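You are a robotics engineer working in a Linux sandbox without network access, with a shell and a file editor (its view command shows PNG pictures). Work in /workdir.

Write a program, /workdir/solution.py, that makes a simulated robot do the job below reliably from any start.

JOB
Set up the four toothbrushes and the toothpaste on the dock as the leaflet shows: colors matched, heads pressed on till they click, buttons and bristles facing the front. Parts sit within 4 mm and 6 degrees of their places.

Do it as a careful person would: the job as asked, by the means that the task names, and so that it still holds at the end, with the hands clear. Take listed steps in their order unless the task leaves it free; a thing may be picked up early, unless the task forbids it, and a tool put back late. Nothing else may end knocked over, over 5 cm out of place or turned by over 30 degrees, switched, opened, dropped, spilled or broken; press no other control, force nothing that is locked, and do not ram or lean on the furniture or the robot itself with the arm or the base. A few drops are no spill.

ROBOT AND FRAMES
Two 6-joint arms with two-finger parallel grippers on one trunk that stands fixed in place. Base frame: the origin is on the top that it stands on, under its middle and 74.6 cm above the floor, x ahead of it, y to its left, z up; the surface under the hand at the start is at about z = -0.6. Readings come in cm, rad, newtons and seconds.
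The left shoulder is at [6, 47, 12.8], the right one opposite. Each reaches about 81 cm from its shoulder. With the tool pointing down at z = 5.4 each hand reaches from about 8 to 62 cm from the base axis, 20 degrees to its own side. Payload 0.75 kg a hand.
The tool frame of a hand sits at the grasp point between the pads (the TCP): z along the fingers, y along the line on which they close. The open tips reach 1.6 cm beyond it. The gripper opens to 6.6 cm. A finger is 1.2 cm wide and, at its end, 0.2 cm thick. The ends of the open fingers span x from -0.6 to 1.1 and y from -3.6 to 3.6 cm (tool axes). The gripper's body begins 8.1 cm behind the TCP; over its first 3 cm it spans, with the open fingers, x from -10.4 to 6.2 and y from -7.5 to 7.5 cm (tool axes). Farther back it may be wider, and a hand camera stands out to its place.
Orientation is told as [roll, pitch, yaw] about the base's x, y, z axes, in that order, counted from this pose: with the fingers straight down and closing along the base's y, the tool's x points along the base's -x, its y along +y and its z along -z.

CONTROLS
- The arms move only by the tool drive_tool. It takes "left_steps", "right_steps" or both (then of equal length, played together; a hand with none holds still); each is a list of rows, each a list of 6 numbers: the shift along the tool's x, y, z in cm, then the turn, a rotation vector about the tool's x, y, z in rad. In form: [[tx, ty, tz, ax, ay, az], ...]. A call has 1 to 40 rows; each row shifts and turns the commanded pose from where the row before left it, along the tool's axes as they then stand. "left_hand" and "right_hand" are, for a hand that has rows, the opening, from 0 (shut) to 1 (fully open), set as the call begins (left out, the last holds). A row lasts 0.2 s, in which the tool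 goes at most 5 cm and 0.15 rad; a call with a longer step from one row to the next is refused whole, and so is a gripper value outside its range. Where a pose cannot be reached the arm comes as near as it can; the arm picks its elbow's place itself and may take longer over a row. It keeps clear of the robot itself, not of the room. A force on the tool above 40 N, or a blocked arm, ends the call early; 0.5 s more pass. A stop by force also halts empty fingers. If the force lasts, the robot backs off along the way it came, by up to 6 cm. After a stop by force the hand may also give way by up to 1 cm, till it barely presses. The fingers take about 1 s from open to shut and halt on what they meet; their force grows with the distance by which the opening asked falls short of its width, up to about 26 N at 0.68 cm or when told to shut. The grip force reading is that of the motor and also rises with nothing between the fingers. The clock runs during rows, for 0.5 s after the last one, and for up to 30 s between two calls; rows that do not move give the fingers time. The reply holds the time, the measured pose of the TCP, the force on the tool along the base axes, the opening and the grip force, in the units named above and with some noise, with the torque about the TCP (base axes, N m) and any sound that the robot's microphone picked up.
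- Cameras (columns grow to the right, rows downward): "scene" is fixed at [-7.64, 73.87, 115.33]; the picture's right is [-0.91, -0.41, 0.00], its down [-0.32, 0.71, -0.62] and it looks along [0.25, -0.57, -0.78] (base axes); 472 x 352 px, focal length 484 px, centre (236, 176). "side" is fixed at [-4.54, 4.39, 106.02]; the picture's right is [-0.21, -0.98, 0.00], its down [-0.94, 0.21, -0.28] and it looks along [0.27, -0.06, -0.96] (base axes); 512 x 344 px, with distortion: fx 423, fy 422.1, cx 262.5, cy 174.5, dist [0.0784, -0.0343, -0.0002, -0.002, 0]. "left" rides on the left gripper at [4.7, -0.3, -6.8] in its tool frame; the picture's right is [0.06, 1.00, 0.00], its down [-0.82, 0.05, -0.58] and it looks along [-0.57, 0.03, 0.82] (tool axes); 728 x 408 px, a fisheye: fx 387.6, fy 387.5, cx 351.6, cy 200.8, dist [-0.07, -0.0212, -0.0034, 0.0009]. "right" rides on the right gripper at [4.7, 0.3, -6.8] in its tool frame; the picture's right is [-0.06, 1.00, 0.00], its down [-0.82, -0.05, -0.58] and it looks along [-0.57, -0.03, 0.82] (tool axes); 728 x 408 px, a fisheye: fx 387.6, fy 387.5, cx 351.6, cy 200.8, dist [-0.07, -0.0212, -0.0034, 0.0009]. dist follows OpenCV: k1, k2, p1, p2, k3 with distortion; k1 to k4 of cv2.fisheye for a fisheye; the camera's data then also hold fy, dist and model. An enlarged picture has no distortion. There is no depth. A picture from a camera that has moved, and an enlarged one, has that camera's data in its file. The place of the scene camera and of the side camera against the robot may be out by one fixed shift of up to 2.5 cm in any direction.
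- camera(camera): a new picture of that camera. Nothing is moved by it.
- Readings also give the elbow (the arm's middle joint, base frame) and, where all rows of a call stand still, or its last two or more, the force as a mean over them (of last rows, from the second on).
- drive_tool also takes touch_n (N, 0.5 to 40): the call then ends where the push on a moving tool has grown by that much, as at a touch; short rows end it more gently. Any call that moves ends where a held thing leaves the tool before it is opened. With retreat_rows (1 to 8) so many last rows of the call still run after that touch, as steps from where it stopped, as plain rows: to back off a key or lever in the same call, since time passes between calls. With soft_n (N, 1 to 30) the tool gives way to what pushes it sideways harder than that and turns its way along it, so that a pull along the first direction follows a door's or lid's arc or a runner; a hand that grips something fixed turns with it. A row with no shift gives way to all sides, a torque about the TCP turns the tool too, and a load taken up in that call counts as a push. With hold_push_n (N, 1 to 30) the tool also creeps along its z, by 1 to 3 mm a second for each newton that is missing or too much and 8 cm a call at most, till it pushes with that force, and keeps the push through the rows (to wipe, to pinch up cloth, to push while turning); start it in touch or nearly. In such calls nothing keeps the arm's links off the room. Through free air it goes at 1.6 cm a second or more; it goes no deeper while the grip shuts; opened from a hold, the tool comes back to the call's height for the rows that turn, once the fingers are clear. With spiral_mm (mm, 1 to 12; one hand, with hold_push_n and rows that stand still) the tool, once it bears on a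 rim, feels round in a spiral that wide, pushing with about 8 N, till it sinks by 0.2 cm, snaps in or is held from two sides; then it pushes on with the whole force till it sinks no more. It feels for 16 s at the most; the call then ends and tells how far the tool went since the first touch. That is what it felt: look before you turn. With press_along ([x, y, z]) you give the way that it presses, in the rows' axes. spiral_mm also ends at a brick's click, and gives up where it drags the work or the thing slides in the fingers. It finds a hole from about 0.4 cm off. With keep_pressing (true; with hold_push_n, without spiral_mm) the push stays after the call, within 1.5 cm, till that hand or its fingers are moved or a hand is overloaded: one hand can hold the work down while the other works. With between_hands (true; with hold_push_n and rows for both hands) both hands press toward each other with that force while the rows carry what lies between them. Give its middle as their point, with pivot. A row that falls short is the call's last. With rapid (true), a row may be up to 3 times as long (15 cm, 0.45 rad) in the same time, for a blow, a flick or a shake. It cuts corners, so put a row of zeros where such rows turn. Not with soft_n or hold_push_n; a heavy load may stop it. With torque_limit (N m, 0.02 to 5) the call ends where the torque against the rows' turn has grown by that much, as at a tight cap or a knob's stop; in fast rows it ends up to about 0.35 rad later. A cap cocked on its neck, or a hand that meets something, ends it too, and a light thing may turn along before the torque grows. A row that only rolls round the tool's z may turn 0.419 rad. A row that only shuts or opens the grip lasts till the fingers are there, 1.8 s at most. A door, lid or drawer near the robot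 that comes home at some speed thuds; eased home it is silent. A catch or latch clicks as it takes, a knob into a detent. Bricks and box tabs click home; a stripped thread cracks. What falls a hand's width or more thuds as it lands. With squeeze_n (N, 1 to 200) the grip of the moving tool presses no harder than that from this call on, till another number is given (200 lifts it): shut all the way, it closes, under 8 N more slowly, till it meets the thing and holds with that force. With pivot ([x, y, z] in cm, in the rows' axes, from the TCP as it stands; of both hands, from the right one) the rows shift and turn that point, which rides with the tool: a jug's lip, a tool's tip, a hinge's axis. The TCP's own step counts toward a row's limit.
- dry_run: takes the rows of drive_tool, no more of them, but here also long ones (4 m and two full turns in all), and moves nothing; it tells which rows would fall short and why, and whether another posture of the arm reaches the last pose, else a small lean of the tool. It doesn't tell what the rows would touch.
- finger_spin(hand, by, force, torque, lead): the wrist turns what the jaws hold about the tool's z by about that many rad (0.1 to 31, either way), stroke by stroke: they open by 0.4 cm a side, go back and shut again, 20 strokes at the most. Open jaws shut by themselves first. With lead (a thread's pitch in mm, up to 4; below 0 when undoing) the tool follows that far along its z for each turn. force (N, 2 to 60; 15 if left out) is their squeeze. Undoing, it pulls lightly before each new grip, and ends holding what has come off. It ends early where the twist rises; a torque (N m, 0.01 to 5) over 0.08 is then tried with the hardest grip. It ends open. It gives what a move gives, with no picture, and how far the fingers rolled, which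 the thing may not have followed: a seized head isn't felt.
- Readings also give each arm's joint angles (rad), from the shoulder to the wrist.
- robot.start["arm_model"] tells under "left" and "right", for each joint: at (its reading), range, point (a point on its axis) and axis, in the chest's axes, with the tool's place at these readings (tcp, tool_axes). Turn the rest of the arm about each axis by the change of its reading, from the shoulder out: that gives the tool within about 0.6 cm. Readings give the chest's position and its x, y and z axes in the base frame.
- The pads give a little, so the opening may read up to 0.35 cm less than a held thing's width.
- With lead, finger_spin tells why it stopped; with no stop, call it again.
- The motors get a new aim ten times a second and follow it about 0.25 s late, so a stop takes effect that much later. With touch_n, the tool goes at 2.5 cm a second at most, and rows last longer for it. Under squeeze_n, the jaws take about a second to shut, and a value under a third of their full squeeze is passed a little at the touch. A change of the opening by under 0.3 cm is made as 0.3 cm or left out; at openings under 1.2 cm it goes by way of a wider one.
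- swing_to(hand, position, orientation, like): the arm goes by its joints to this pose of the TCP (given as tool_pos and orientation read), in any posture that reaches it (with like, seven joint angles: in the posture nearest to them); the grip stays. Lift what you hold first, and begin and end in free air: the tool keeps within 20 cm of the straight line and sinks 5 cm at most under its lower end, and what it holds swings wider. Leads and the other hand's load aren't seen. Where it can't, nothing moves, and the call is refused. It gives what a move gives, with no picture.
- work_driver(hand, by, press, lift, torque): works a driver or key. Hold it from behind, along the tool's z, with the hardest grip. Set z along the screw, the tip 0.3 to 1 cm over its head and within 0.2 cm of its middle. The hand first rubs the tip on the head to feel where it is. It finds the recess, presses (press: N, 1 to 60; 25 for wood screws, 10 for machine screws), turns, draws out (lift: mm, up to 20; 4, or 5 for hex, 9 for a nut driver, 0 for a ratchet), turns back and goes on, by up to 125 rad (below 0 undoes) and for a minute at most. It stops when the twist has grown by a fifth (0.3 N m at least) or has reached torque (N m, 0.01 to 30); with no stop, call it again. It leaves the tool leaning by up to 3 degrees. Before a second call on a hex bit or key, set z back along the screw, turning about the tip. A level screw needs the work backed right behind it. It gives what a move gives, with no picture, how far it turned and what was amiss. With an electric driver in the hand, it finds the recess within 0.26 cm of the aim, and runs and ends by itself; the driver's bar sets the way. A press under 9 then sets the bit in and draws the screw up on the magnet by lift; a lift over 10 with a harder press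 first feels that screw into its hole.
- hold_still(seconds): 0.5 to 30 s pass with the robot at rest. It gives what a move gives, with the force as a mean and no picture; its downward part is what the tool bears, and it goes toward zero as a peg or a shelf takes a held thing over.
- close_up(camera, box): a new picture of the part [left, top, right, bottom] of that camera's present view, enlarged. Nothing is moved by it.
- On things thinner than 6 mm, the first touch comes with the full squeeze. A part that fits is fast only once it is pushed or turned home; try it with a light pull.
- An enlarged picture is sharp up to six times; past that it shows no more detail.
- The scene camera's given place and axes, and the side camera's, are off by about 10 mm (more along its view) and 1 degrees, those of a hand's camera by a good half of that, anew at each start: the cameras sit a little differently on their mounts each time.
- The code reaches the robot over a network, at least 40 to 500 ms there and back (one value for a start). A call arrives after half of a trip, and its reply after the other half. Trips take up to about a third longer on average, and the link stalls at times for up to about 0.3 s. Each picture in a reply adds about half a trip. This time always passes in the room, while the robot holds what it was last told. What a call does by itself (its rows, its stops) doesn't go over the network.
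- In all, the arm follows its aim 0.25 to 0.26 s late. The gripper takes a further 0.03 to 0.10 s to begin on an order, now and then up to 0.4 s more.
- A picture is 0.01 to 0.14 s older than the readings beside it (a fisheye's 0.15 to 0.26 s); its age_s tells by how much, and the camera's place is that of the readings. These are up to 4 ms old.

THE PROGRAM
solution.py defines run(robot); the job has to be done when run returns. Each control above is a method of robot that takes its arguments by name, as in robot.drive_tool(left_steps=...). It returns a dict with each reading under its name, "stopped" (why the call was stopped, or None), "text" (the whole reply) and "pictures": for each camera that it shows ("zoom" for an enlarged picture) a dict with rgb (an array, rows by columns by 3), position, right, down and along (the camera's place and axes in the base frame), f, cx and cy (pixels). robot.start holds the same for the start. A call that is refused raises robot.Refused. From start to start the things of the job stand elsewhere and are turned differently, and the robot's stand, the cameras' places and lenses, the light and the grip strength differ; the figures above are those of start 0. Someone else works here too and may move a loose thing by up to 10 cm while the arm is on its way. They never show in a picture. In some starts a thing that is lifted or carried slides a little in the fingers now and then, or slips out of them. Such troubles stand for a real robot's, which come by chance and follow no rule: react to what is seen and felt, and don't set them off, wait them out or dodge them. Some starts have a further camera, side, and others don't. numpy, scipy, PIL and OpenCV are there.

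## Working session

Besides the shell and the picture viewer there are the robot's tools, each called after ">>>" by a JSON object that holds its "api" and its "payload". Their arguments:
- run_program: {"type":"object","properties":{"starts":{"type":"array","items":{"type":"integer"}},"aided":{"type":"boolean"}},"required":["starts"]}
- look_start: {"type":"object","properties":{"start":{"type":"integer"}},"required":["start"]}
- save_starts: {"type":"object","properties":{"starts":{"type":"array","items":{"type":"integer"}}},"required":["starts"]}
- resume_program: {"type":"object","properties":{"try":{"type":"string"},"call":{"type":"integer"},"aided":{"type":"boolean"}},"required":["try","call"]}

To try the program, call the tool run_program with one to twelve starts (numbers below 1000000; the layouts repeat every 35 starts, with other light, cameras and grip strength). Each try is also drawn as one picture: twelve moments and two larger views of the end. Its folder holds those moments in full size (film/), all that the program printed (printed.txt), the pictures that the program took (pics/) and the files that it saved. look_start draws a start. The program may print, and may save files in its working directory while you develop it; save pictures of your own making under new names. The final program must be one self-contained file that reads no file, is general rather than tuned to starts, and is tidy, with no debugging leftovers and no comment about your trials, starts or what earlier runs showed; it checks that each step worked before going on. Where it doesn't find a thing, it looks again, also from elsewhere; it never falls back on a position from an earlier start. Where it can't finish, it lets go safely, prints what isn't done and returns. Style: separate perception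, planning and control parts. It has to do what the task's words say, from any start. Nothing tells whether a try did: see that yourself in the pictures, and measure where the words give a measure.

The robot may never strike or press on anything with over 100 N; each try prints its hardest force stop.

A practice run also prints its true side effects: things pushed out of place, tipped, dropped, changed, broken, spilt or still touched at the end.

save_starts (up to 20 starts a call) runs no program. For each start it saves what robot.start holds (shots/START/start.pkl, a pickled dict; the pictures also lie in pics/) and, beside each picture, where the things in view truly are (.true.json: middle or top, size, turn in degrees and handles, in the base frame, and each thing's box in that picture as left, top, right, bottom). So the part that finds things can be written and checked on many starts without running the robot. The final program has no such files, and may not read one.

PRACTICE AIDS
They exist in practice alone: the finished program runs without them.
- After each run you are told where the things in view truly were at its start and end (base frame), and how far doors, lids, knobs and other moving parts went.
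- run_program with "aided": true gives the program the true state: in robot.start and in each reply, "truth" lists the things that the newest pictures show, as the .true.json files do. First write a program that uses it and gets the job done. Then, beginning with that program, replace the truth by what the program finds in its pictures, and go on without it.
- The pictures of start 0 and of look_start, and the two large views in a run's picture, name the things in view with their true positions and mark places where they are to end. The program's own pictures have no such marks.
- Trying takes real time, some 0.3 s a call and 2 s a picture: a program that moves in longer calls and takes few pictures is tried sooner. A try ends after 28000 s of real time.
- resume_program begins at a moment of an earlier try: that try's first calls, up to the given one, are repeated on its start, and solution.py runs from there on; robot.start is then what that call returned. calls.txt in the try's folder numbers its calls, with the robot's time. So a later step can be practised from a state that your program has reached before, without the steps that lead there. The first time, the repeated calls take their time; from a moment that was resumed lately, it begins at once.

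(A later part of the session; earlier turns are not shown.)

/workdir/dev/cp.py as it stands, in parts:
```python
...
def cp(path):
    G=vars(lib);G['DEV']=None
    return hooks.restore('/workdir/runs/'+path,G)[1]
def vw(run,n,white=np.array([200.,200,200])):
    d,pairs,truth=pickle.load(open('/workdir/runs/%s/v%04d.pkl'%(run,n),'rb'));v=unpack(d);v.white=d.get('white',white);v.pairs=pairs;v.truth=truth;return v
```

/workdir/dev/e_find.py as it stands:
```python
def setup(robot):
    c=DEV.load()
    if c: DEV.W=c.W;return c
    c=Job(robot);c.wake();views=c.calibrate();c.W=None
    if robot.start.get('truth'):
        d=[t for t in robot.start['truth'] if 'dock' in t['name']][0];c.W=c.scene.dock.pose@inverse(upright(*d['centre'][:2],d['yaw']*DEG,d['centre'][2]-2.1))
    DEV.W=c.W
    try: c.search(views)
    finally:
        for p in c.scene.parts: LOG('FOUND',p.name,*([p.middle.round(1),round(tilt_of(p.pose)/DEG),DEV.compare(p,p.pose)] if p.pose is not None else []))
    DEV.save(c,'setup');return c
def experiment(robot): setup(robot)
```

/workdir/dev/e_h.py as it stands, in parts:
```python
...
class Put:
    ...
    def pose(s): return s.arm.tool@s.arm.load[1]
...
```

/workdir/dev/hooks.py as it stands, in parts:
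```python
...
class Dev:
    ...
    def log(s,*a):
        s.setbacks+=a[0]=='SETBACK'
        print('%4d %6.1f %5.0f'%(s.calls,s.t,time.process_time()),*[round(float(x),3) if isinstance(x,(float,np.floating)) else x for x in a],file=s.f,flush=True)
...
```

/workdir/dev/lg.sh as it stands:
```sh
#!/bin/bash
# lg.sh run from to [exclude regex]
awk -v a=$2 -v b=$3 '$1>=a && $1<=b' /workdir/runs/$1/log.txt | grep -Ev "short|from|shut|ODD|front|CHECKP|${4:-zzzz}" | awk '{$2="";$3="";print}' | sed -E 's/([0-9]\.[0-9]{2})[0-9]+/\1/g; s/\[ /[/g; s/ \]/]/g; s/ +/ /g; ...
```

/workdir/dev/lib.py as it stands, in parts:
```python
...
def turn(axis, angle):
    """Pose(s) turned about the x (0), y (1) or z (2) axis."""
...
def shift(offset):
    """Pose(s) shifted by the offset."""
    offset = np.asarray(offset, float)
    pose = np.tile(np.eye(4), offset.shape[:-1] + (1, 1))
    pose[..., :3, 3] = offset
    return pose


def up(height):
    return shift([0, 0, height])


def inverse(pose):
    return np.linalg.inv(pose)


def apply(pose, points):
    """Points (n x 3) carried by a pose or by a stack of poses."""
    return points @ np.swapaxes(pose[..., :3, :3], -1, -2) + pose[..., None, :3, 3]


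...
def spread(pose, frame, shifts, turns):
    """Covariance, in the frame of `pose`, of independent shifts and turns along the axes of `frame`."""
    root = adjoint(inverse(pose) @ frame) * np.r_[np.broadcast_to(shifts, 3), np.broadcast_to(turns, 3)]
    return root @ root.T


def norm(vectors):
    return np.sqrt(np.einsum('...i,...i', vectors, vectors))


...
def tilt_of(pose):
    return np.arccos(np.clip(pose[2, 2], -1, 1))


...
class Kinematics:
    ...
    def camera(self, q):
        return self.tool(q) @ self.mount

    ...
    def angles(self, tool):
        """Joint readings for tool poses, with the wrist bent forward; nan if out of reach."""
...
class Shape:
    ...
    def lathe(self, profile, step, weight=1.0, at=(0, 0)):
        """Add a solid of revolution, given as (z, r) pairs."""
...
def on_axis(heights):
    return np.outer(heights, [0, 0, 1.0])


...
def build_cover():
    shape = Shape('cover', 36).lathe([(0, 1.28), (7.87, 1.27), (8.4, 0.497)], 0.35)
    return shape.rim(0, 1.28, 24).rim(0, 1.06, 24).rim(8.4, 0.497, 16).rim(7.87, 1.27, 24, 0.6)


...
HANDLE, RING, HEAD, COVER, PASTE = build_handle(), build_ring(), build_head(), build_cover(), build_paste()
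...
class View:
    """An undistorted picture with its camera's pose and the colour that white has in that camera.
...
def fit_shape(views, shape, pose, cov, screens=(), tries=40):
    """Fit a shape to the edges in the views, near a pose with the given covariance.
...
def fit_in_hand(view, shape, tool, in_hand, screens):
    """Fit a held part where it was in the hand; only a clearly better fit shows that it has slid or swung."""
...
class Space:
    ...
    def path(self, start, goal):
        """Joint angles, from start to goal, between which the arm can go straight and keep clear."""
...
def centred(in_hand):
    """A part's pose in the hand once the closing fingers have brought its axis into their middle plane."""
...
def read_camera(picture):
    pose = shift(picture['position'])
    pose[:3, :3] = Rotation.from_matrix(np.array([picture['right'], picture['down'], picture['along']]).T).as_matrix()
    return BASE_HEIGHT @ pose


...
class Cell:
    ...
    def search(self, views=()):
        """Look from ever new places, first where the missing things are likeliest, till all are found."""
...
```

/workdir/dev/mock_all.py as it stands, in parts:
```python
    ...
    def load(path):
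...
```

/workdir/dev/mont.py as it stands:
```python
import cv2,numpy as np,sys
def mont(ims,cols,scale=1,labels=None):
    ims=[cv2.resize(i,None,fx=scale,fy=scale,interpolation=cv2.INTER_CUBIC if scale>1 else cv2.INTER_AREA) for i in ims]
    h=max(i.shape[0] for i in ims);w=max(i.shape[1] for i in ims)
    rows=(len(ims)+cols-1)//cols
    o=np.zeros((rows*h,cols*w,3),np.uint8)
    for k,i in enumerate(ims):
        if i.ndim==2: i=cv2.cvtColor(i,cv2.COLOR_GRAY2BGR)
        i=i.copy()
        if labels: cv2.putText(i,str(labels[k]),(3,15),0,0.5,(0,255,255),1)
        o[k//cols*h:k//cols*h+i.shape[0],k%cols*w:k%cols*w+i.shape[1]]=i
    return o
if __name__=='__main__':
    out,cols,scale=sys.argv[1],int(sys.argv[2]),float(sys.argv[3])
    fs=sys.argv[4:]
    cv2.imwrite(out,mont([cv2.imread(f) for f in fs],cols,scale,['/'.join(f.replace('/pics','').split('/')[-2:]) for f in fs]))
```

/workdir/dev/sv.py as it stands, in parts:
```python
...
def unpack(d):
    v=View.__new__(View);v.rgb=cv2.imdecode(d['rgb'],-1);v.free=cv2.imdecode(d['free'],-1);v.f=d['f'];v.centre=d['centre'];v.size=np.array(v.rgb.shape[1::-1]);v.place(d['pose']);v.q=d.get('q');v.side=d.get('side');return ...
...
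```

```bash
cd /workdir; bash dev/lg.sh 040_start32 1085 1140 "seat"; ls runs/040_start32/v08[6-9]*hold.jpg | tr '\n' ' '; cd runs/040_start32; python3 ../../dev/mont.py ../../view/a.png 4 0.5 $(ls v08[6-9]*hold.jpg | tail -12)
```

```text
1085 refit clear cover .64 1.0 [-.22 .35 .02] tilt .3 | T [.85 .44 -.04] tilt 180
1085 PICK clear cover .38 left 1 pitch 69.69 [14.76 -8.63 6.29] [-1.31 .72 1.09 -.27 1.20 1.27]
1088 refit clear cover .64 1.0 [. -.17 -.20] tilt .3 | T [.84 .64 .16] tilt 180
1090 at [-.00 -.01 .03 -.00 -.00 -.00]
1093 hold .62 .71 2.16 [.07 -.02 -.22 .01 .08 -.00] | T [.62 .45 .03] tilt 180
1093 PUT clear cover True -60.0 hold 5.24 65.08 [-.75 .23 1.43 -.36 1.46 1.6]
1095 hold .62 .70 2.16 [.05 .01 -.02 .01 .00 -.00] | T [.52 .52 -.01] tilt 179
1097 hold .57 .70 2.16 [-.08 -.04 .05 -.01 .00 .00] | T [.55 .61 -.06] tilt 175
1099 hold .65 .71 2.15 [-.00 -.01 -.14 -.02 .05 .01] | T [.43 .55 -.16] tilt 175
1099 over [-.34 -.16 -.18] [-.11 .08 .]
1101 hold .63 .71 2.15 [-.09 -.00 .10 -.00 .02 .] | T [.6 .59 -.13] tilt 175
1101 over [-.04 -.20 .03] [-.11 .08 .]
1103 hold .66 .71 2.15 [-.00 .00 .00 .00 .00 -.00] | T [.5 .62 -.07] tilt 175
1103 over [-.14 .01 -.10] [-.11 .08 .]
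1105 hold .67 .71 2.15 [-.00 -.00 .01 -.00 .00 .00] | T [.55 .65 -.08] tilt 175
1105 over [.08 -.07 -.00] [-.11 .08 .]
1107 hold .62 .71 2.15 [.02 .00 -.03 .00 .00 -.] | T [.52 .62 -.08] tilt 175
1107 down 6.95 [-.19 .14 7.71] tilt 5.4 [10.2, -9.3, 11.4]
1109 hold .64 .71 2.15 [-.11 .04 .18 .00 .02 -.00] | T [.61 .7 -.15] tilt 171
1109 over [.02 -.00 .03] [-.31 .00 .]
1111 hold .62 .70 2.15 [-.13 .03 .11 .00 .03 -.00] | T [.72 .85 -.08] tilt 170
1111 down 6.95 [-.30 -.05 7.7] tilt 3.2 [10.1, -8.3, 10.1]
1113 hold .66 .71 2.15 [-.07 -.03 .07 -.00 .02 .00] | T [.8 .92 -.14] tilt 167
1113 over [-.08 -.08 .04] [-.15 .14 .]
1115 hold .67 .70 2.15 [-.00 -.05 -.01 -.00 .00 .00] | T [.74 .84 -.15] tilt 167
1115 over [-.08 -.03 -.07] [-.15 .14 .]
1117 hold .63 .71 2.15 [-.01 -.00 .03 -.00 .00 .00] | T [.77 .86 -.1] tilt 167
1117 over [-.08 -.02 -.02] [-.15 .14 .]
1119 hold .64 .72 2.15 [-.01 -.01 .00 -.00 .00 .00] | T [.79 .88 -.12] tilt 167
1119 over [-.07 -.00 -.03] [-.15 .14 .]
1121 hold .66 .71 2.15 [.02 .01 -.01 .00 -.00 -.00] | T [.8 .81 -.13] tilt 167
1121 down 6.95 [-.14 .16 7.64] tilt 2.7 [10.3, -7.5, 9.8]
1123 hold .67 .72 2.15 [-.02 -.01 .04 -.00 .00 .00] | T [.77 .88 -.11] tilt 166
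1123 over [-.10 -.04 -.12] [-.18 .1 .]
1125 hold .65 .71 2.15 [.00 -. .00 -.00 .00 .00] | T [.87 .89 -.11] tilt 166
1125 over [-.01 -.03 .07] [-.18 .1 .]
1127 hold .64 .71 2.13 [-.06 -.01 .05 -.00 .01 .00] | T [.9 .93 -.12] tilt 165
1127 down 6.95 [-.18 .08 7.64] tilt 2.3 [9.8, -7.6, 10.0]
1129 hold .61 .71 2.13 [-.03 .01 -.00 .00 .01 -.00] | T [.92 .97 -.09] tilt 164
1129 over [-.07 -.00 -.10] [.07 .46 .]
1131 hold .55 .73 2.13 [-.15 -.01 .07 .01 .05 -.01] | T [.97 1.02 -.15] tilt 164
1131 over [-.00 -.27 .02] [.07 .46 .]
1133 hold .62 .69 2.13 [.00 .02 .03 -.01 -.00 .00] | T [1. 1.05 -.16] tilt 164
1133 over [-.10 .02 -.18] [.07 .46 .]
1135 hold .65 .71 2.13 [.05 -.01 -.02 -.00 -.01 .00] | T [.93 1.03 -.17] tilt 164
1135 over [-.04 .05 .20] [.07 .46 .]
1137 hold .65 .7 2.13 [-.11 .00 .03 .00 .03 -.00] | T [1.03 1.07 -.15] tilt 164
1137 down 6.95 [.15 .44 7.57] tilt 4.1 [12.1, -7.4, 8.8]
1138 SETBACK the clear cover does not go on
1138 PUT clear cover True 20.0 hold 5.26 48.69 [-.95 -.16 2.03 .10 .56 -.07]
1140 hold .59 .73 2.13 [.03 .01 -.01 .00 -.01 -.00] | T [-1.01 1.18 -.14] tilt 164
runs/040_start32/v0867_hold.jpg runs/040_start32/v0869_hold.jpg runs/040_start32/v0871_hold.jpg runs/040_start32/v0873_hold.jpg runs/040_start32/v0875_hold.jpg runs/040_start32/v0877_hold.jpg runs/040_start32/v0878_hold.jpg runs/040_start32/v0880_hold.jpg runs/040_start32/v0882_hold.jpg runs/040_start32/v0884_hold.jpg runs/040_start32/v0886_hold.jpg runs/040_start32/v0888_hold.jpg runs/040_start32/v0889_hold.jpg runs/040_start32/v0892_hold.jpg runs/040_start32/v0894_hold.jpg runs/040_start32/v0896_hold.jpg runs/040_start32/v0898_hold.jpg 
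```

View /workdir/view/a.png

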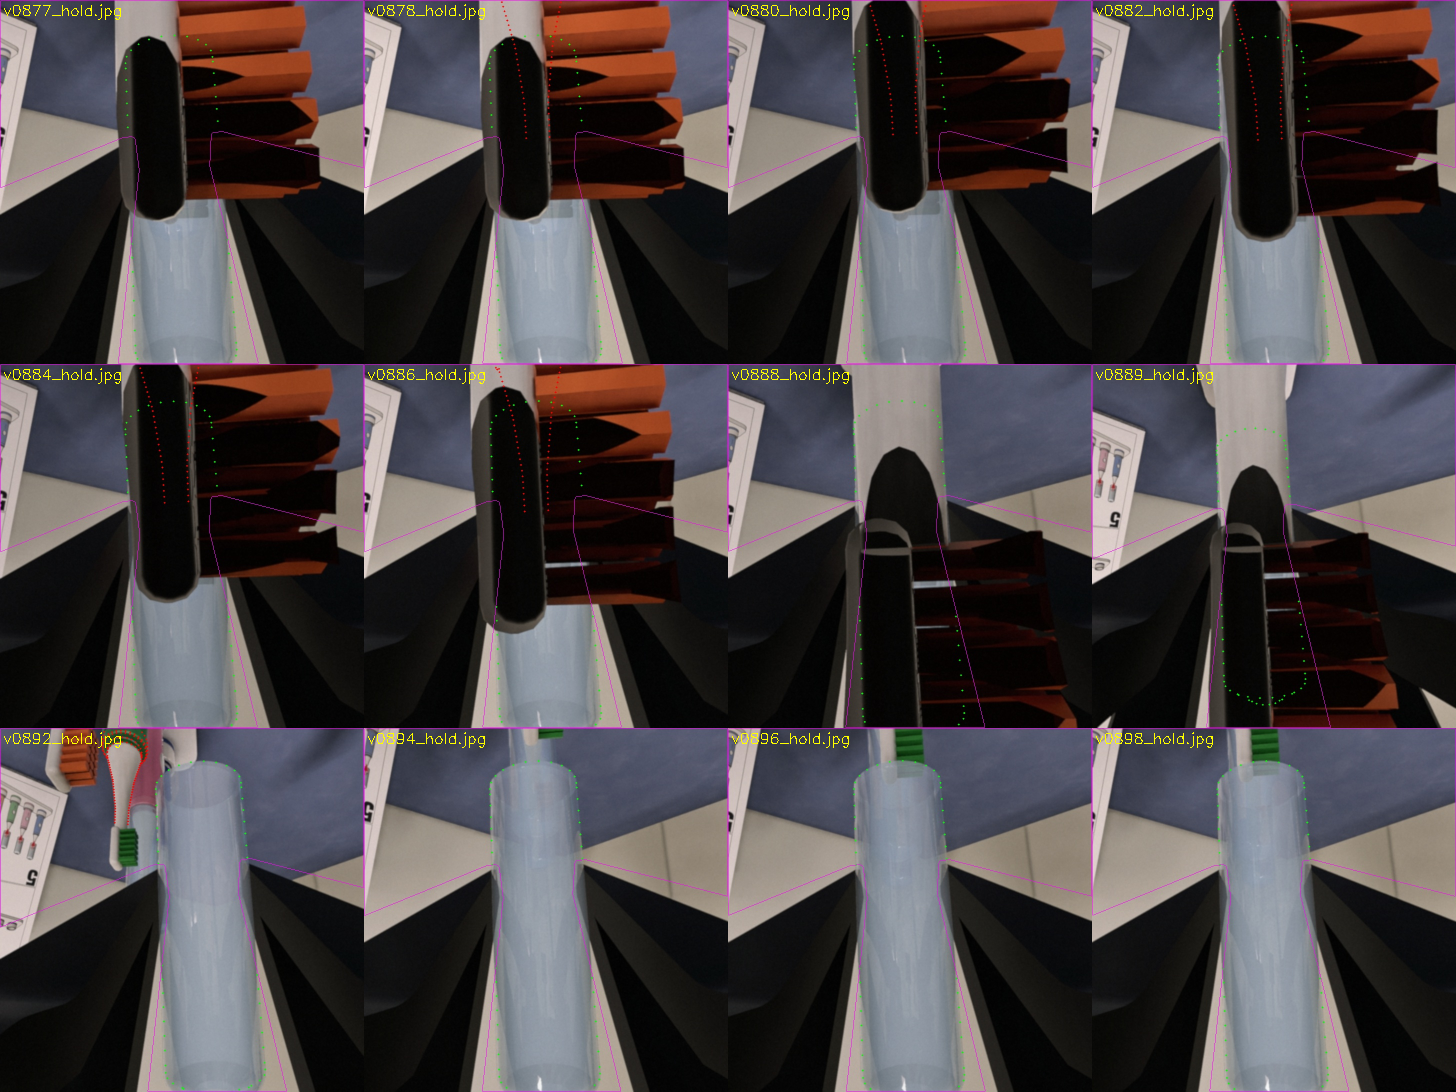

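```bash
cd /workdir; grep -H "  ends" runs/0[34]*/log.txt | cut -c6-170 | sed 's/np.float64//g'; cat src/10_shapes.py | sed -n '/def stance/,/^$/p'; grep -n "def stances_of" -A22 src/35_search.py; sed -n '/def fit_shape/,$p' src/30_fit.py
```

```text
034_start5/log.txt: 689 1259.7    79   ends [[(0.65), (0.8)], [(0.56), (0.79)]] [(0.6393623246776622), (-
040_start32/log.txt: 977 1860.8   139   ends [[(0.67), (0.37)], [(0.55), (0.54)]] [(0.27747653689635354), np.float6
    def stance(self, pose):
        """The pose, shifted to rest on the origin."""
        return shift(-np.r_[apply(pose, self.bounds).mean(0)[:2], apply(pose, self.hull)[:, 2].min()]) @ pose

15:def stances_of(shape):
16-    """The ways a thing may rest: lists of stances, each with how far it may be shifted and turned from them."""
17-    if shape in (DOCK, TRAY):
18-        return [(standing(72)[:36], [0.6, 0.6, 0.1], [0.003, 0.003, 0.04])]
19-    if shape is LEAFLET:
20-        return [(standing(120)[65:115] @ LEAFLET_LEAN, [0.8, 0.8, 0.1], [0.02, 0.02, 0.03])]
21-    if shape is RING:
22-        return [(np.array([up(0), up(0.6)]), 0.25, [0.05, 0.05, 0.001])]
23-    erect = (standing(), [0.3, 0.3, 0.15], [0.01, 0.01, 0.001])
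24-    if shape is HEAD:
25-        flat = lying(HEAD, 36, 94 * DEG)
26-        return [erect, (np.vstack([flat, up(0.6) @ flat]), 0.35, 0.12)]
27-    return [erect, (lying(shape, 48), [0.4, 0.4, 0.3], 0.07)]
28-
29-
30-def peaks(scores, stances, places, count, least):
31-    """Poses at the highest scores (by stance and place) that lie apart."""
32-    best, poses = scores.max(0), []
33-    while len(poses) < count and best.max(initial=0) > least:
34-        place = np.argmax(best)
35-        poses.append(shift(places[place]) @ stances[np.argmax(scores[:, place])])
36-        best[norm(places - places[place]) < 1.8] = 0
37-    return poses
def fit_shape(views, shape, pose, cov, screens=(), tries=40):
    """Fit a shape to the edges in the views, near a pose with the given covariance.

    `screens` lists (shape, pose) of things that may hide it."""
    views = [view.coarsened(shape.detail * norm(view.eye - apply(pose, shape.marks[:, :3]).mean(0))) for view in views]
    values, vectors = np.linalg.eigh(cov)
    root = vectors * np.sqrt(np.maximum(values, 1e-12))
    scatter = np.random.default_rng(0).normal(size=(tries, 6)) * 1.2
    scatter[0] = 0
    gone = np.zeros(6)
    for scale, count in ((1, tries), (0.25, max(1, tries // 4)), (0, 1)):
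        found, shown = [], 0
        for view in views:
            samples, share = visible_edges(view, shape, pose, screens)
            if len(samples) >= 8:
                pixels, normals, motion = edge_motion(view, pose, samples)
                motion = motion @ root
                reach = int(np.clip(2.8 * scale * np.percentile(norm(motion), 80), 6, 110))
                found.append((motion, *view.edges_across(pixels, normals, reach), samples[:, 6]))
                shown = max(shown, share)
        if not found:
            return Fit(pose, cov, 0.0, 0.0)
        motion, offsets, strengths, weights = (np.concatenate(column) for column in zip(*found))
        width = min(0.6 * scale * np.median(norm(motion)), 25)
        step, information, score = align(motion, offsets, strengths, weights, -gone, scale * scatter[:count], width)
        pose = pose @ from_twist(root @ step)
        gone += step
    return Fit(pose, root @ np.linalg.inv(information) @ root.T, score, shown)
```

```bash
cd /workdir; bash dev/lg.sh 040_start32 948 1024 "seat|over" | cut -c1-130| grep -v "guess"; ls runs/040_start32/pics | wc -l; grep -c . runs/040_start32/calls.txt; awk '$1<=977 && /close_up/' runs/040_start32/calls.txt | wc -l; ls runs/040_start32/pics | head -12 | tr '\n' ' '
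```

```text
948 hold .36 .66 2.46 [.04 .03 .09 .00 .06 -.00] | T [-.03 .04 1.6] tilt 4
949 hold .31 .74 2.46 [.15 .02 .24 . .07 .] | T [-.03 .03 1.79] tilt 4
977 ends [[np.float64(.67), np.float64(.37)], [np.float64(.55), np.float64(.54)]] [np.float64(.27), np.float64(-.67)]
981 at [.00 -.02 -.03 -.00 -.00 .00]
984 hold .63 .81 2.48 [-.05 .05 -.00 -.00 -.03 -.00] | T [-.33 -. 1.09] tilt 90
986 hold .65 .82 2.48 [.06 .03 -.13 -.01 -.02 .00] | T [-.87 -.75 -.23] tilt 172
988 hold .67 .81 2.48 [.00 .01 -.16 -.00 .07 .00] | T [-.78 -.75 -.3] tilt 178
990 hold .69 .81 2.48 [.02 .00 -.09 -.00 .00 -.00] | T [-.73 -.72 -.46] tilt 177
992 hold .66 .8 2.48 [.00 -.00 -.01 .00 .00 -.00] | T [-.73 -.71 -.46] tilt 177
994 hold .67 .79 2.48 [-.00 . .00 -. -.00 .] | T [-.71 -.73 -.45] tilt 177
996 hold .68 .8 2.48 [-.00 -.00 -.00 .00 -. -.00] | T [-.72 -.66 -.5] tilt 177
998 hold .67 .79 2.48 [-.01 -.00 .02 .00 .01 -.00] | T [-.75 -.76 -.51] tilt 176
998 down 6.95 [.09 .31 7.84] tilt .8 [2.2, 12.4, 11.0]
1000 hold .68 .78 2.48 [.00 .00 -.03 -. -.00 -.00] | T [-.64 -.69 -.46] tilt 176
1002 hold .73 .73 2.48 [.02 .00 -.07 .00 -.05 -.00] | T [-.52 -.59 -.58] tilt 176
1004 hold .76 .75 2.48 [.00 -. -.02 -. -.00 .] | T [-.46 -.53 -.58] tilt 176
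1006 hold .77 .71 2.48 [-.02 -.00 .00 -.00 -.09 .00] | T [-.61 -.7 -.53] tilt 165
1006 down 6.95 [.12 .53 7.82] tilt 10.3 [1.5, 10.2, 9.4]
1009 hold .75 .52 2.46 [.34 -.07 -.09 .00 -.23 .00] | T [-.27 -.31 -.25] tilt 176
1009 SETBACK the right arm cannot reach there
1011 hold .73 .51 2.46 [-.01 .02 .04 -.01 -.02 .00] | T [.35 -.09 -.22] tilt 175
1018
1164
426
000_left.json 000_left.png 000_right.json 000_right.png 000_scene.json 000_scene.png 000_side.json 000_side.png 011_zoom.json 011_zoom.png 015_zoom.json 015_zoom.png 
```

```bash
cd /workdir/runs/040_start32; F=$(ls pics/*zoom.png | sort -t/ -k2 -n | sed -n '425,426p'); echo $F; python3 ../../dev/mont.py ../../view/a.png 4 0.5 $(ls v09[67]*.jpg | tail -2) $F v0984_hold.jpg v0990_hold.jpg v1085_refit.jpg v1099_hold.jpg
```

```text
pics/1040_zoom.png pics/1042_zoom.png
```

View /workdir/view/a.png

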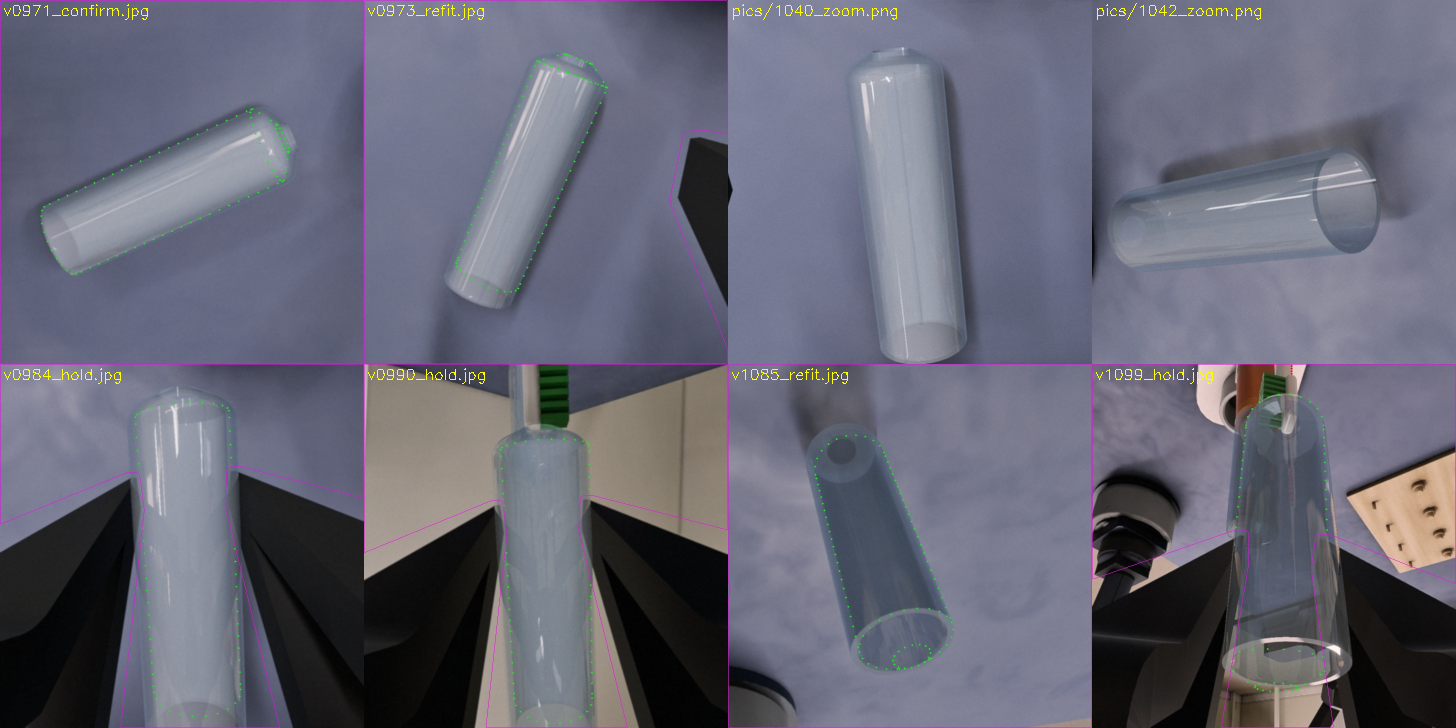

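```bash
cd /workdir; cat dev/cp.py; cat > dev/flip.py <<'E'
import sys; sys.path.insert(0,'/workdir/dev')
from cp import *
import glob,os
out=[]
for f in sorted(glob.glob('/workdir/runs/0[34]*/v*_refit.jpg')+glob.glob('/workdir/runs/0[34]*/v*_confirm.jpg')):
    if f.split('/')[-2]<'034': continue
    d,pairs,T=pickle.load(open(f.rsplit('_',1)[0]+'.pkl','rb'))
    n,p=pairs[0]
    if n!='cover' or p is None or p[2,3]>5 or not T: continue
    m=(p@up(4.2))[:3,3];c=[t for t in T if 'cover' in t['name'] and norm((t['centre']-m)[:2])<3]
    if not c: continue
    if c[0]['tilt']<10 and hash(f)%6: continue
    v=unpack(d);s=[]
    flat=p if tilt_of(p)>1 else shift(p[:3,3])
    for q in (flat,flat@up(8.4)@turn(0,np.pi)):
        q=up(max(0,-apply(q,COVER.hull)[:,2].min()))@q
        s.append(fit_shape([v],COVER,q,spread(q,shift(m),[.4,.4,.12],.05 if tilt_of(p)>1 else .012)).score)
    out.append((c[0]['tilt'],s[0]-s[1],s[0],s[1],f[14:]))
up_=[o for o in out if o[0]<10];print(len(up_),np.percentile([o[1] for o in up_],[0,1,5,25,50]).round(2),np.percentile([o[2] for o in up_],[0,5,25,50]).round(2))
for o in sorted(up_,key=lambda o:o[1])[:5]+[o for o in out if o[0]>=10]: print('%d %.2f %.2f %.2f'%o[:4],o[4])
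E
python3 dev/flip.py
```

```text
"""load a checkpoint and views of a run offline"""
from sv import *
import hooks
def cp(path):
    G=vars(lib);G['DEV']=None
    return hooks.restore('/workdir/runs/'+path,G)[1]
def vw(run,n,white=np.array([200.,200,200])):
    d,pairs,truth=pickle.load(open('/workdir/runs/%s/v%04d.pkl'%(run,n),'rb'));v=unpack(d);v.white=d.get('white',white);v.pairs=pairs;v.truth=truth;return v
78 [-0.04 -0.04 -0.02  0.03  0.07] [0.   0.59 0.66 0.71]
0 -0.04 0.64 0.68 039_start29/v0916_refit.jpg
0 -0.04 0.71 0.75 039_start9/v0908_refit.jpg
0 -0.04 0.77 0.81 039_start13/v1075_refit.jpg
0 -0.03 0.73 0.76 037_start6/v0754_refit.jpg
0 -0.02 0.68 0.69 034_start28/v1207_refit.jpg
90 0.10 0.77 0.67 034_start5/v0685_refit.jpg
90 0.11 0.73 0.62 034_start5/v0692_refit.jpg
90 0.01 0.26 0.25 040_start32/v0963_confirm.jpg
90 0.08 0.62 0.55 040_start32/v0971_confirm.jpg
90 0.10 0.68 0.58 040_start32/v0973_refit.jpg
90 0.00 0.69 0.68 040_start32/v0980_refit.jpg
180 -0.05 0.72 0.77 040_start32/v1016_refit.jpg
180 -0.11 0.65 0.76 040_start32/v1019_refit.jpg
180 -0.20 0.57 0.77 040_start32/v1023_refit.jpg
180 0.00 0.63 0.63 040_start32/v1035_refit.jpg
180 -0.08 0.69 0.76 040_start32/v1038_refit.jpg
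180 -0.05 0.53 0.57 040_start32/v1083_refit.jpg
180 0.04 0.65 0.60 040_start32/v1085_refit.jpg
180 -0.04 0.66 0.70 040_start32/v1088_refit.jpg
```

```bash
cd /workdir; cat > dev/flip2.py <<'E'
import sys; sys.path.insert(0,'/workdir/dev')
from cp import *
import glob,os,re
out=[];FL=up(8.4)@turn(0,np.pi)
for lg in sorted(glob.glob('/workdir/runs/0[34]*/log.txt')):
    run=lg.split('/')[-2];txt=open(lg).read();m=re.search(r'(\d+) .*CHECKPOINT setup',txt)
    if run<'037' or not m: continue
    c=cp('%s/cp%04d.pkl'%(run,int(m[1])));left=0
    for l in txt.split('\n'):
        w=l.split()
        if 'PICK' in l: left=2*('cover' in l);side=w[7] if left else 0
        if left and ' hold ' in l and 'PUT' not in l:
            left-=1;v=vw(run,int(w[0]));p=[b for a,b in v.pairs if a=='cover'][0]
            tool=v.pose@inverse(c.arms[side].true.mount)
            if p is not None: ih=inverse(tool)@p
            mid=(tool@ih@up(4.2))[:3,3];t=min([t for t in v.truth if 'cover' in t['name']],key=lambda t:norm(t['centre']-mid))
            s=[fit_in_hand(v,COVER,tool,centred(ih@f),[]).score for f in(np.eye(4),FL)]
            out.append((s[0]-s[1],*s,run,w[0],t['tilt'],left))
print(len(out),np.percentile([o[0] for o in out],[10,25,50]).round(2),np.percentile([o[1] for o in out],[10,25,50]).round(2))
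for o in sorted(out)[:14]: print('%.2f %.2f %.2f'%o[:3],*o[3:])
print([o for o in out if o[5]>60])
E
python3 dev/flip2.py | sed 's/np.float64//g' | cut -c1-900
```

```text
230 [-0.02  0.03  0.07] [0.66 0.7  0.75]
-0.17 0.69 0.87 040_start19 703 4 0
-0.16 0.64 0.80 040_start32 1093 180 1
-0.14 0.61 0.75 040_start18 934 3 1
-0.10 0.74 0.84 040_start16 754 5 0
-0.09 0.71 0.80 040_start10 1145 1 0
-0.08 0.66 0.74 039_start9 1114 0 1
-0.08 0.77 0.85 040_start32 869 2 0
-0.07 0.58 0.65 039_start29 1070 1 1
-0.07 0.70 0.77 040_start16 751 0 1
-0.06 0.72 0.78 040_start11 1062 8 0
-0.06 0.66 0.71 039_start29 984 0 1
-0.05 0.77 0.82 040_start18 898 1 1
-0.05 0.65 0.70 039_start13 906 2 1
-0.04 0.60 0.65 039_start29 927 2 1
[((0.07907899214856462), (0.617914872946731), (0.5388358807981664), '040_start32', '984', 90, 1), ((-0.03670774586010461), (0.6558817431742033), (0.692589489034308), '040_start32', '986', 172, 0), ((-0.15784409022200074), (0.6381504588260816), (0.7959945490480823), '040_start32', '1093', 180, 1), ((0.03279570011139499), (0.6485259046139361), (0.6157302045025411), '040_start32', '1095', 179, 0)]
```

```bash
cd /workdir; for f in $(grep -l "left the tool" runs/*/log.txt); do echo $f; grep -E "PICK|SETBACK.*left the tool" $f | grep -B1 -A1 "left the tool" | cut -c1-110; done; ls runs | grep -c "^0\(2[2-9]\|[34]\)"; cat dev/e_step.py
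```

```text
runs/034_start31/log.txt
 238  461.1    29 PICK blue ring 3.358 left 1 pitch 29.824 [ 37.938 -21.5     3.294] [-1.059  1.14   0.674 -0.
 248  489.6    30 SETBACK the left arm was stopped: stopped in row 19 (left hand): the held thing left the too
 256  510.6    31 PICK blue ring 0.497 left 1 pitch 59.717 [43.572 22.655  1.953] [-0.351  0.532  1.636 -0.555
runs/039_start13/log.txt
 559 1212.6    89 PICK pink head 5.699 right 1 pitch 57.595 [ 39.055 -38.368   2.427] [ 0.475  0.023  2.461 -1
 566 1232.2    89 SETBACK the right arm was stopped: stopped in row 4 (right hand): the held thing left the to
 578 1249.9    92 PICK pink head 5.46 right 5 pitch 69.574 [ 39.385 -38.681   1.982] [ 0.248  0.042  2.361  0.
runs/039_start42/log.txt
 161  313.9    39 PICK orange handle 0.628 right 1 pitch 52.06 [24.403 14.667  6.948] [ 1.109  0.938  0.764  0
 171  332.7    40 SETBACK the right arm was stopped: stopped in row 5 (right hand): the held thing left the to
 184  352.0    42 PICK orange handle 0.713 left 1 pitch 65.142 [24.772 13.899 11.612] [-1.27   0.072  1.967  0
runs/040_start10/log.txt
 424 1009.9    97 PICK blue handle 0.277 left 1 pitch 51.849 [26.04  33.988  7.127] [-0.1   -0.002  2.341 -0.6
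 434 1029.2    97 SETBACK the left arm was stopped: stopped in row 5 (left hand): the held thing left the tool
 460 1087.2   103 PICK blue handle 2.532 left 1 pitch 50.261 [55.534 22.3    1.677] [-0.242  0.667  1.483 -0.8
60
exec(open('/workdir/dev/e_find.py').read())
def experiment(robot):
    c=setup(robot)
    n=eval(open('/workdir/dev/steps.txt').read())
    if n==5: c.do_all();c.withdraw();LOG('END',[p.name for p in c.scene.parts if not p.done]);print('END')
    else:
        for i in n: c.do_step(c.scene.steps[i])
```

```bash
cd /workdir; grep -E "PICK|TWIST|SETBACK|short.* 0.3 " runs/040_start10/log.txt | grep -B2 "in the way" | cut -c1-170; grep -E "PICK|TWIST|SETBACK|short.* 0.3 " runs/040_start32/log.txt | grep -B2 "in the way" | cut -c1-170
```

```text
 743 1580.0   132 PICK pink head 1.627 right 1 pitch 57.252 [ 24.864 -44.249   1.623] [-0.393 -0.     2.594  0.679  0.94   0.593]
 747 1589.8   132     short right 0.3 [-8  3  9 -1 -7 -6] [ 1  1  1  1 -1 -1] [-0.31 -0.09 -0.22]
 749 1592.7   132 SETBACK something is in the way of the fingers
--
 869 1796.4   140 PICK pink head 4.174 right 1 pitch 66.612 [ 24.986 -45.319   1.952] [-0.319 -0.097  2.607  0.55   0.863 -2.372]
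 873 1807.2   141     short right 0.3 [  5   2  15   4 -13  -6] [ 1  1  1  1 -1 -1] [-0.37  0.2  -0.31]
 875 1810.2   141 SETBACK something is in the way of the fingers
 880 1814.5   141 PICK pink head 4.228 right 1 pitch 59.777 [ 24.922 -44.566   1.954] [-0.374 -0.036  2.593  0.64   0.931 -2.499]
 884 1823.4   141     short right 0.3 [ -3   8  10   4  -9 -13] [ 1  1  1  1 -1 -1] [-0.32  0.07 -0.31]
 886 1826.4   141 SETBACK something is in the way of the fingers
 891 1831.3   142 PICK pink head 4.827 right 1 pitch 67.632 [ 24.795 -43.664   1.969] [-0.229 -0.125  2.629  0.562  0.83  -2.299]
 895 1840.3   142     short right 0.3 [  6   3  11   5 -10  -1] [ 1  1  1  1 -1 -1] [-0.31  0.18 -0.26]
 897 1843.4   142 SETBACK something is in the way of the fingers
 903 1851.1   143 PICK pink head 4.539 right 1 pitch 59.027 [ 24.935 -44.571   1.952] [-0.34   0.011  2.537  0.574  0.989 -2.579]
 907 1859.8   143     short right 0.3 [  9   1  16   2 -13  -1] [ 1  1  1  1 -1 -1] [-0.46  0.29 -0.3 ]
 909 1862.8   143 SETBACK something is in the way of the fingers
 915 1869.9   144 PICK pink head 3.958 right 1 pitch 67.651 [ 25.068 -45.547   1.949] [-0.31  -0.098  2.6    0.526  0.86  -2.367]
 919 1878.4   144     short right 0.3 [  4   7  11   4 -15  -4] [ 1  1  1  1 -1 -1] [-0.25  0.12 -0.36]
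 921 1881.4   144 SETBACK something is in the way of the fingers
 926 1885.8   145 PICK pink head 3.926 right 1 pitch 67.412 [ 25.107 -45.568   1.95 ] [-0.314 -0.095  2.598  0.529  0.863 -2.371]
 930 1894.7   145     short right 0.3 [  1  11   8   4 -10  -6] [ 1  1  1  1 -1 -1] [-0.26  0.11 -0.36]
 932 1897.7   145 SETBACK something is in the way of the fingers
 937 1901.7   146 PICK pink head 4.73 right 1 pitch 77.331 [ 24.946 -44.624   1.896] [-0.121 -0.181  2.638  0.376  0.752 -2.07 ]
 941 1909.9   146     short right 0.3 [10  7  6  1 -9  1] [ 1  1  1  1 -1  1] [-0.19  0.17 -0.26]
 943 1912.9   146 SETBACK something is in the way of the fingers
1026 1968.9   146 PICK clear cover 0.907 right 1 pitch 57.82 [  4.976 -32.753   5.199] [ 1.336 -0.097  2.487  0.227  1.238 -2.792]
1030 1980.2   146     short right 0.3 [-5  3  6 -3 -7 -3] [ 1 -1  1  1 -1  1] [ 0.1  -0.16 -0.18]
1032 1983.4   146 SETBACK something is in the way of the fingers
```

```bash
cd /workdir; cat > dev/ends.py <<'E'
import sys; sys.path.insert(0,'/workdir/dev')
from cp import *
import json,glob
c=cp('040_start32/cp0855.pkl');V=[]
p=vw('040_start32',973).pairs[0][1];print(apply(p,on_axis([0,8.4])))
for n in(1040,1042):
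    j=json.load(open(f'/workdir/runs/040_start32/pics/{n}_zoom.json'));j['rgb']=cv2.imread(f'/workdir/runs/040_start32/pics/{n}_zoom.png')[...,::-1].copy()
    if 'f' not in j: print(j.keys())
    a=c.arms[sys.argv[1+len(V)]];q=a.nominal.angles(read_camera(j)@inverse(a.nominal.mount));V.append(View(j,a.true.camera(q),a.white))
V+=[vw('040_start32',n) for n in(971,973,980)]
g=up(1.28-(p@up(4.2))[2,3])@p
C2=build_cover().lathe([(0,1.06),(7.8,1.06)],0.7)
for S in(COVER,C2):
  for q in(p,g):
    for h in (q,q@up(8.4)@turn(0,np.pi)):
        F=[fit_shape([v],S,h,spread(h,shift((h@up(4.2))[:3,3]),[.35,.35,.12],0.04)) for v in V];print([round(float(f.score),2) for f in F],[(f.pose@up(4.2))[:3,3].round(1).tolist() for f in F])
E
grep -E "^ 97[3-7].*short" runs/040_start32/log.txt | cut -c1-50; python3 dev/ends.py right left
```

```text
 974 1855.1   138     short right 1 [ 0  5 -3 -4 -
 976 1860.8   138     short right 1 [ 2  1 -1  6 -
[[15.033 -7.861 -0.163]
 [ 7.19  -4.855 -0.159]]/workdir/dev/lib.py:637: RuntimeWarning: invalid value encountered in cast
  view.size = (self.size * f / self.f).astype(int)
Traceback (most recent call last):
  File "/workdir/dev/ends.py", line 16, in <module>
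    F=[fit_shape([v],S,h,spread(h,shift((h@up(4.2))[:3,3]),[.35,.35,.12],0.04)) for v in V];print([round(float(f.score),2) for f in F],[(f.pose@up(4.2))[:3,3].round(1).tolist() for f in F])
       ~~~~~~~~~^^^^^^^^^^^^^^^^^^^^^^^^^^^^^^^^^^^^^^^^^^^^^^^^^^^^^^^^^^^^^^^
  File "/workdir/dev/lib.py", line 779, in fit_shape
    views = [view.coarsened(shape.detail * norm(view.eye - apply(pose, shape.marks[:, :3]).mean(0))) for view in views]
             ~~~~~~~~~~~~~~^^^^^^^^^^^^^^^^^^^^^^^^^^^^^^^^^^^^^^^^^^^^^^^^^^^^^^^^^^^^^^^^^^^^^^^^^
  File "/workdir/dev/lib.py", line 638, in coarsened
    view.rgb = cv2.resize(self.rgb, view.size, interpolation=cv2.INTER_AREA)
               ~~~~~~~~~~^^^^^^^^^^^^^^^^^^^^^^^^^^^^^^^^^^^^^^^^^^^^^^^^^^^
cv2.error: OpenCV(4.12.0) :-1: error: (-5:Bad argument) in function 'resize'
> Overload resolution failed:
>  - Can't parse 'dsize'. Sequence item with index 0 has a wrong type
>  - Can't parse 'dsize'. Sequence item with index 0 has a wrong type
```

```bash
cd /workdir; python3 dev/ends.py right right; grep -E "^ 9[5-7].*(guess|confirm|refit) (clear )?cover" runs/040_start32/log.txt | cut -c1-150
```

```text
[[15.033 -7.861 -0.163]
 [ 7.19  -4.855 -0.159]]
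[0.67, 0.59, 0.65, 0.66, 0.52] [[11.3, -6.5, -0.2], [10.2, -6.5, -0.0], [12.0, -6.1, -0.1], [11.1, -6.3, -0.3], [11.2, -6.0, -0.4]]
[0.56, 0.53, 0.47, 0.54, 0.48] [[11.4, -6.5, -0.2], [10.6, -6.6, -0.0], [11.8, -6.0, -0.1], [11.4, -6.5, -0.2], [11.4, -6.1, -0.3]]
[0.72, 0.73, 0.64, 0.68, 0.65] [[11.1, -6.5, 1.5], [11.2, -6.6, 1.5], [11.3, -6.5, 1.1], [11.1, -6.5, 1.5], [11.3, -6.6, 1.5]]
[0.59, 0.67, 0.48, 0.58, 0.66] [[11.6, -6.4, 1.2], [11.7, -6.8, 1.5], [11.3, -6.7, 1.4], [11.5, -6.4, 1.7], [11.7, -6.5, 1.5]]
[0.67, 0.59, 0.65, 0.66, 0.52] [[11.3, -6.5, -0.2], [10.2, -6.5, -0.0], [12.0, -6.1, -0.1], [11.1, -6.3, -0.3], [11.2, -6.0, -0.4]]
[0.56, 0.53, 0.47, 0.54, 0.48] [[11.4, -6.5, -0.2], [10.6, -6.6, -0.0], [11.8, -6.0, -0.1], [11.4, -6.5, -0.2], [11.4, -6.1, -0.3]]
[0.72, 0.73, 0.64, 0.68, 0.65] [[11.1, -6.5, 1.5], [11.2, -6.6, 1.5], [11.3, -6.5, 1.1], [11.1, -6.5, 1.5], [11.3, -6.6, 1.5]]
[0.59, 0.67, 0.48, 0.58, 0.66] [[11.6, -6.4, 1.2], [11.7, -6.8, 1.5], [11.3, -6.7, 1.4], [11.5, -6.4, 1.7], [11.7, -6.5, 1.5]]
 954 1812.7   134   refit clear cover 0.265 1.0 [0.33  0.34  0.122] tilt 0.7 
 958 1823.9   135   guess cover True 0.672 0.732 1.0 clear [14.135 -9.129 -1.108]
 963 1835.7   136   confirm clear cover 0.308 1.0 [ 0.129 -0.501 -0.003] 
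 966 1839.5   137   guess cover True 0.723 0.698 1.0 clear [15.316 -7.237  0.347]
 971 1846.7   138   confirm clear cover 0.681 1.0 [ 0.255 -0.529  0.105] | T [-0.58 -0.25  0.84] tilt 90
 973 1851.9   138   refit clear cover 0.639 1.0 [-0.538 -0.095 -0.615] tilt 90.0 | T [-0.05 -0.17  1.46] tilt 90
```

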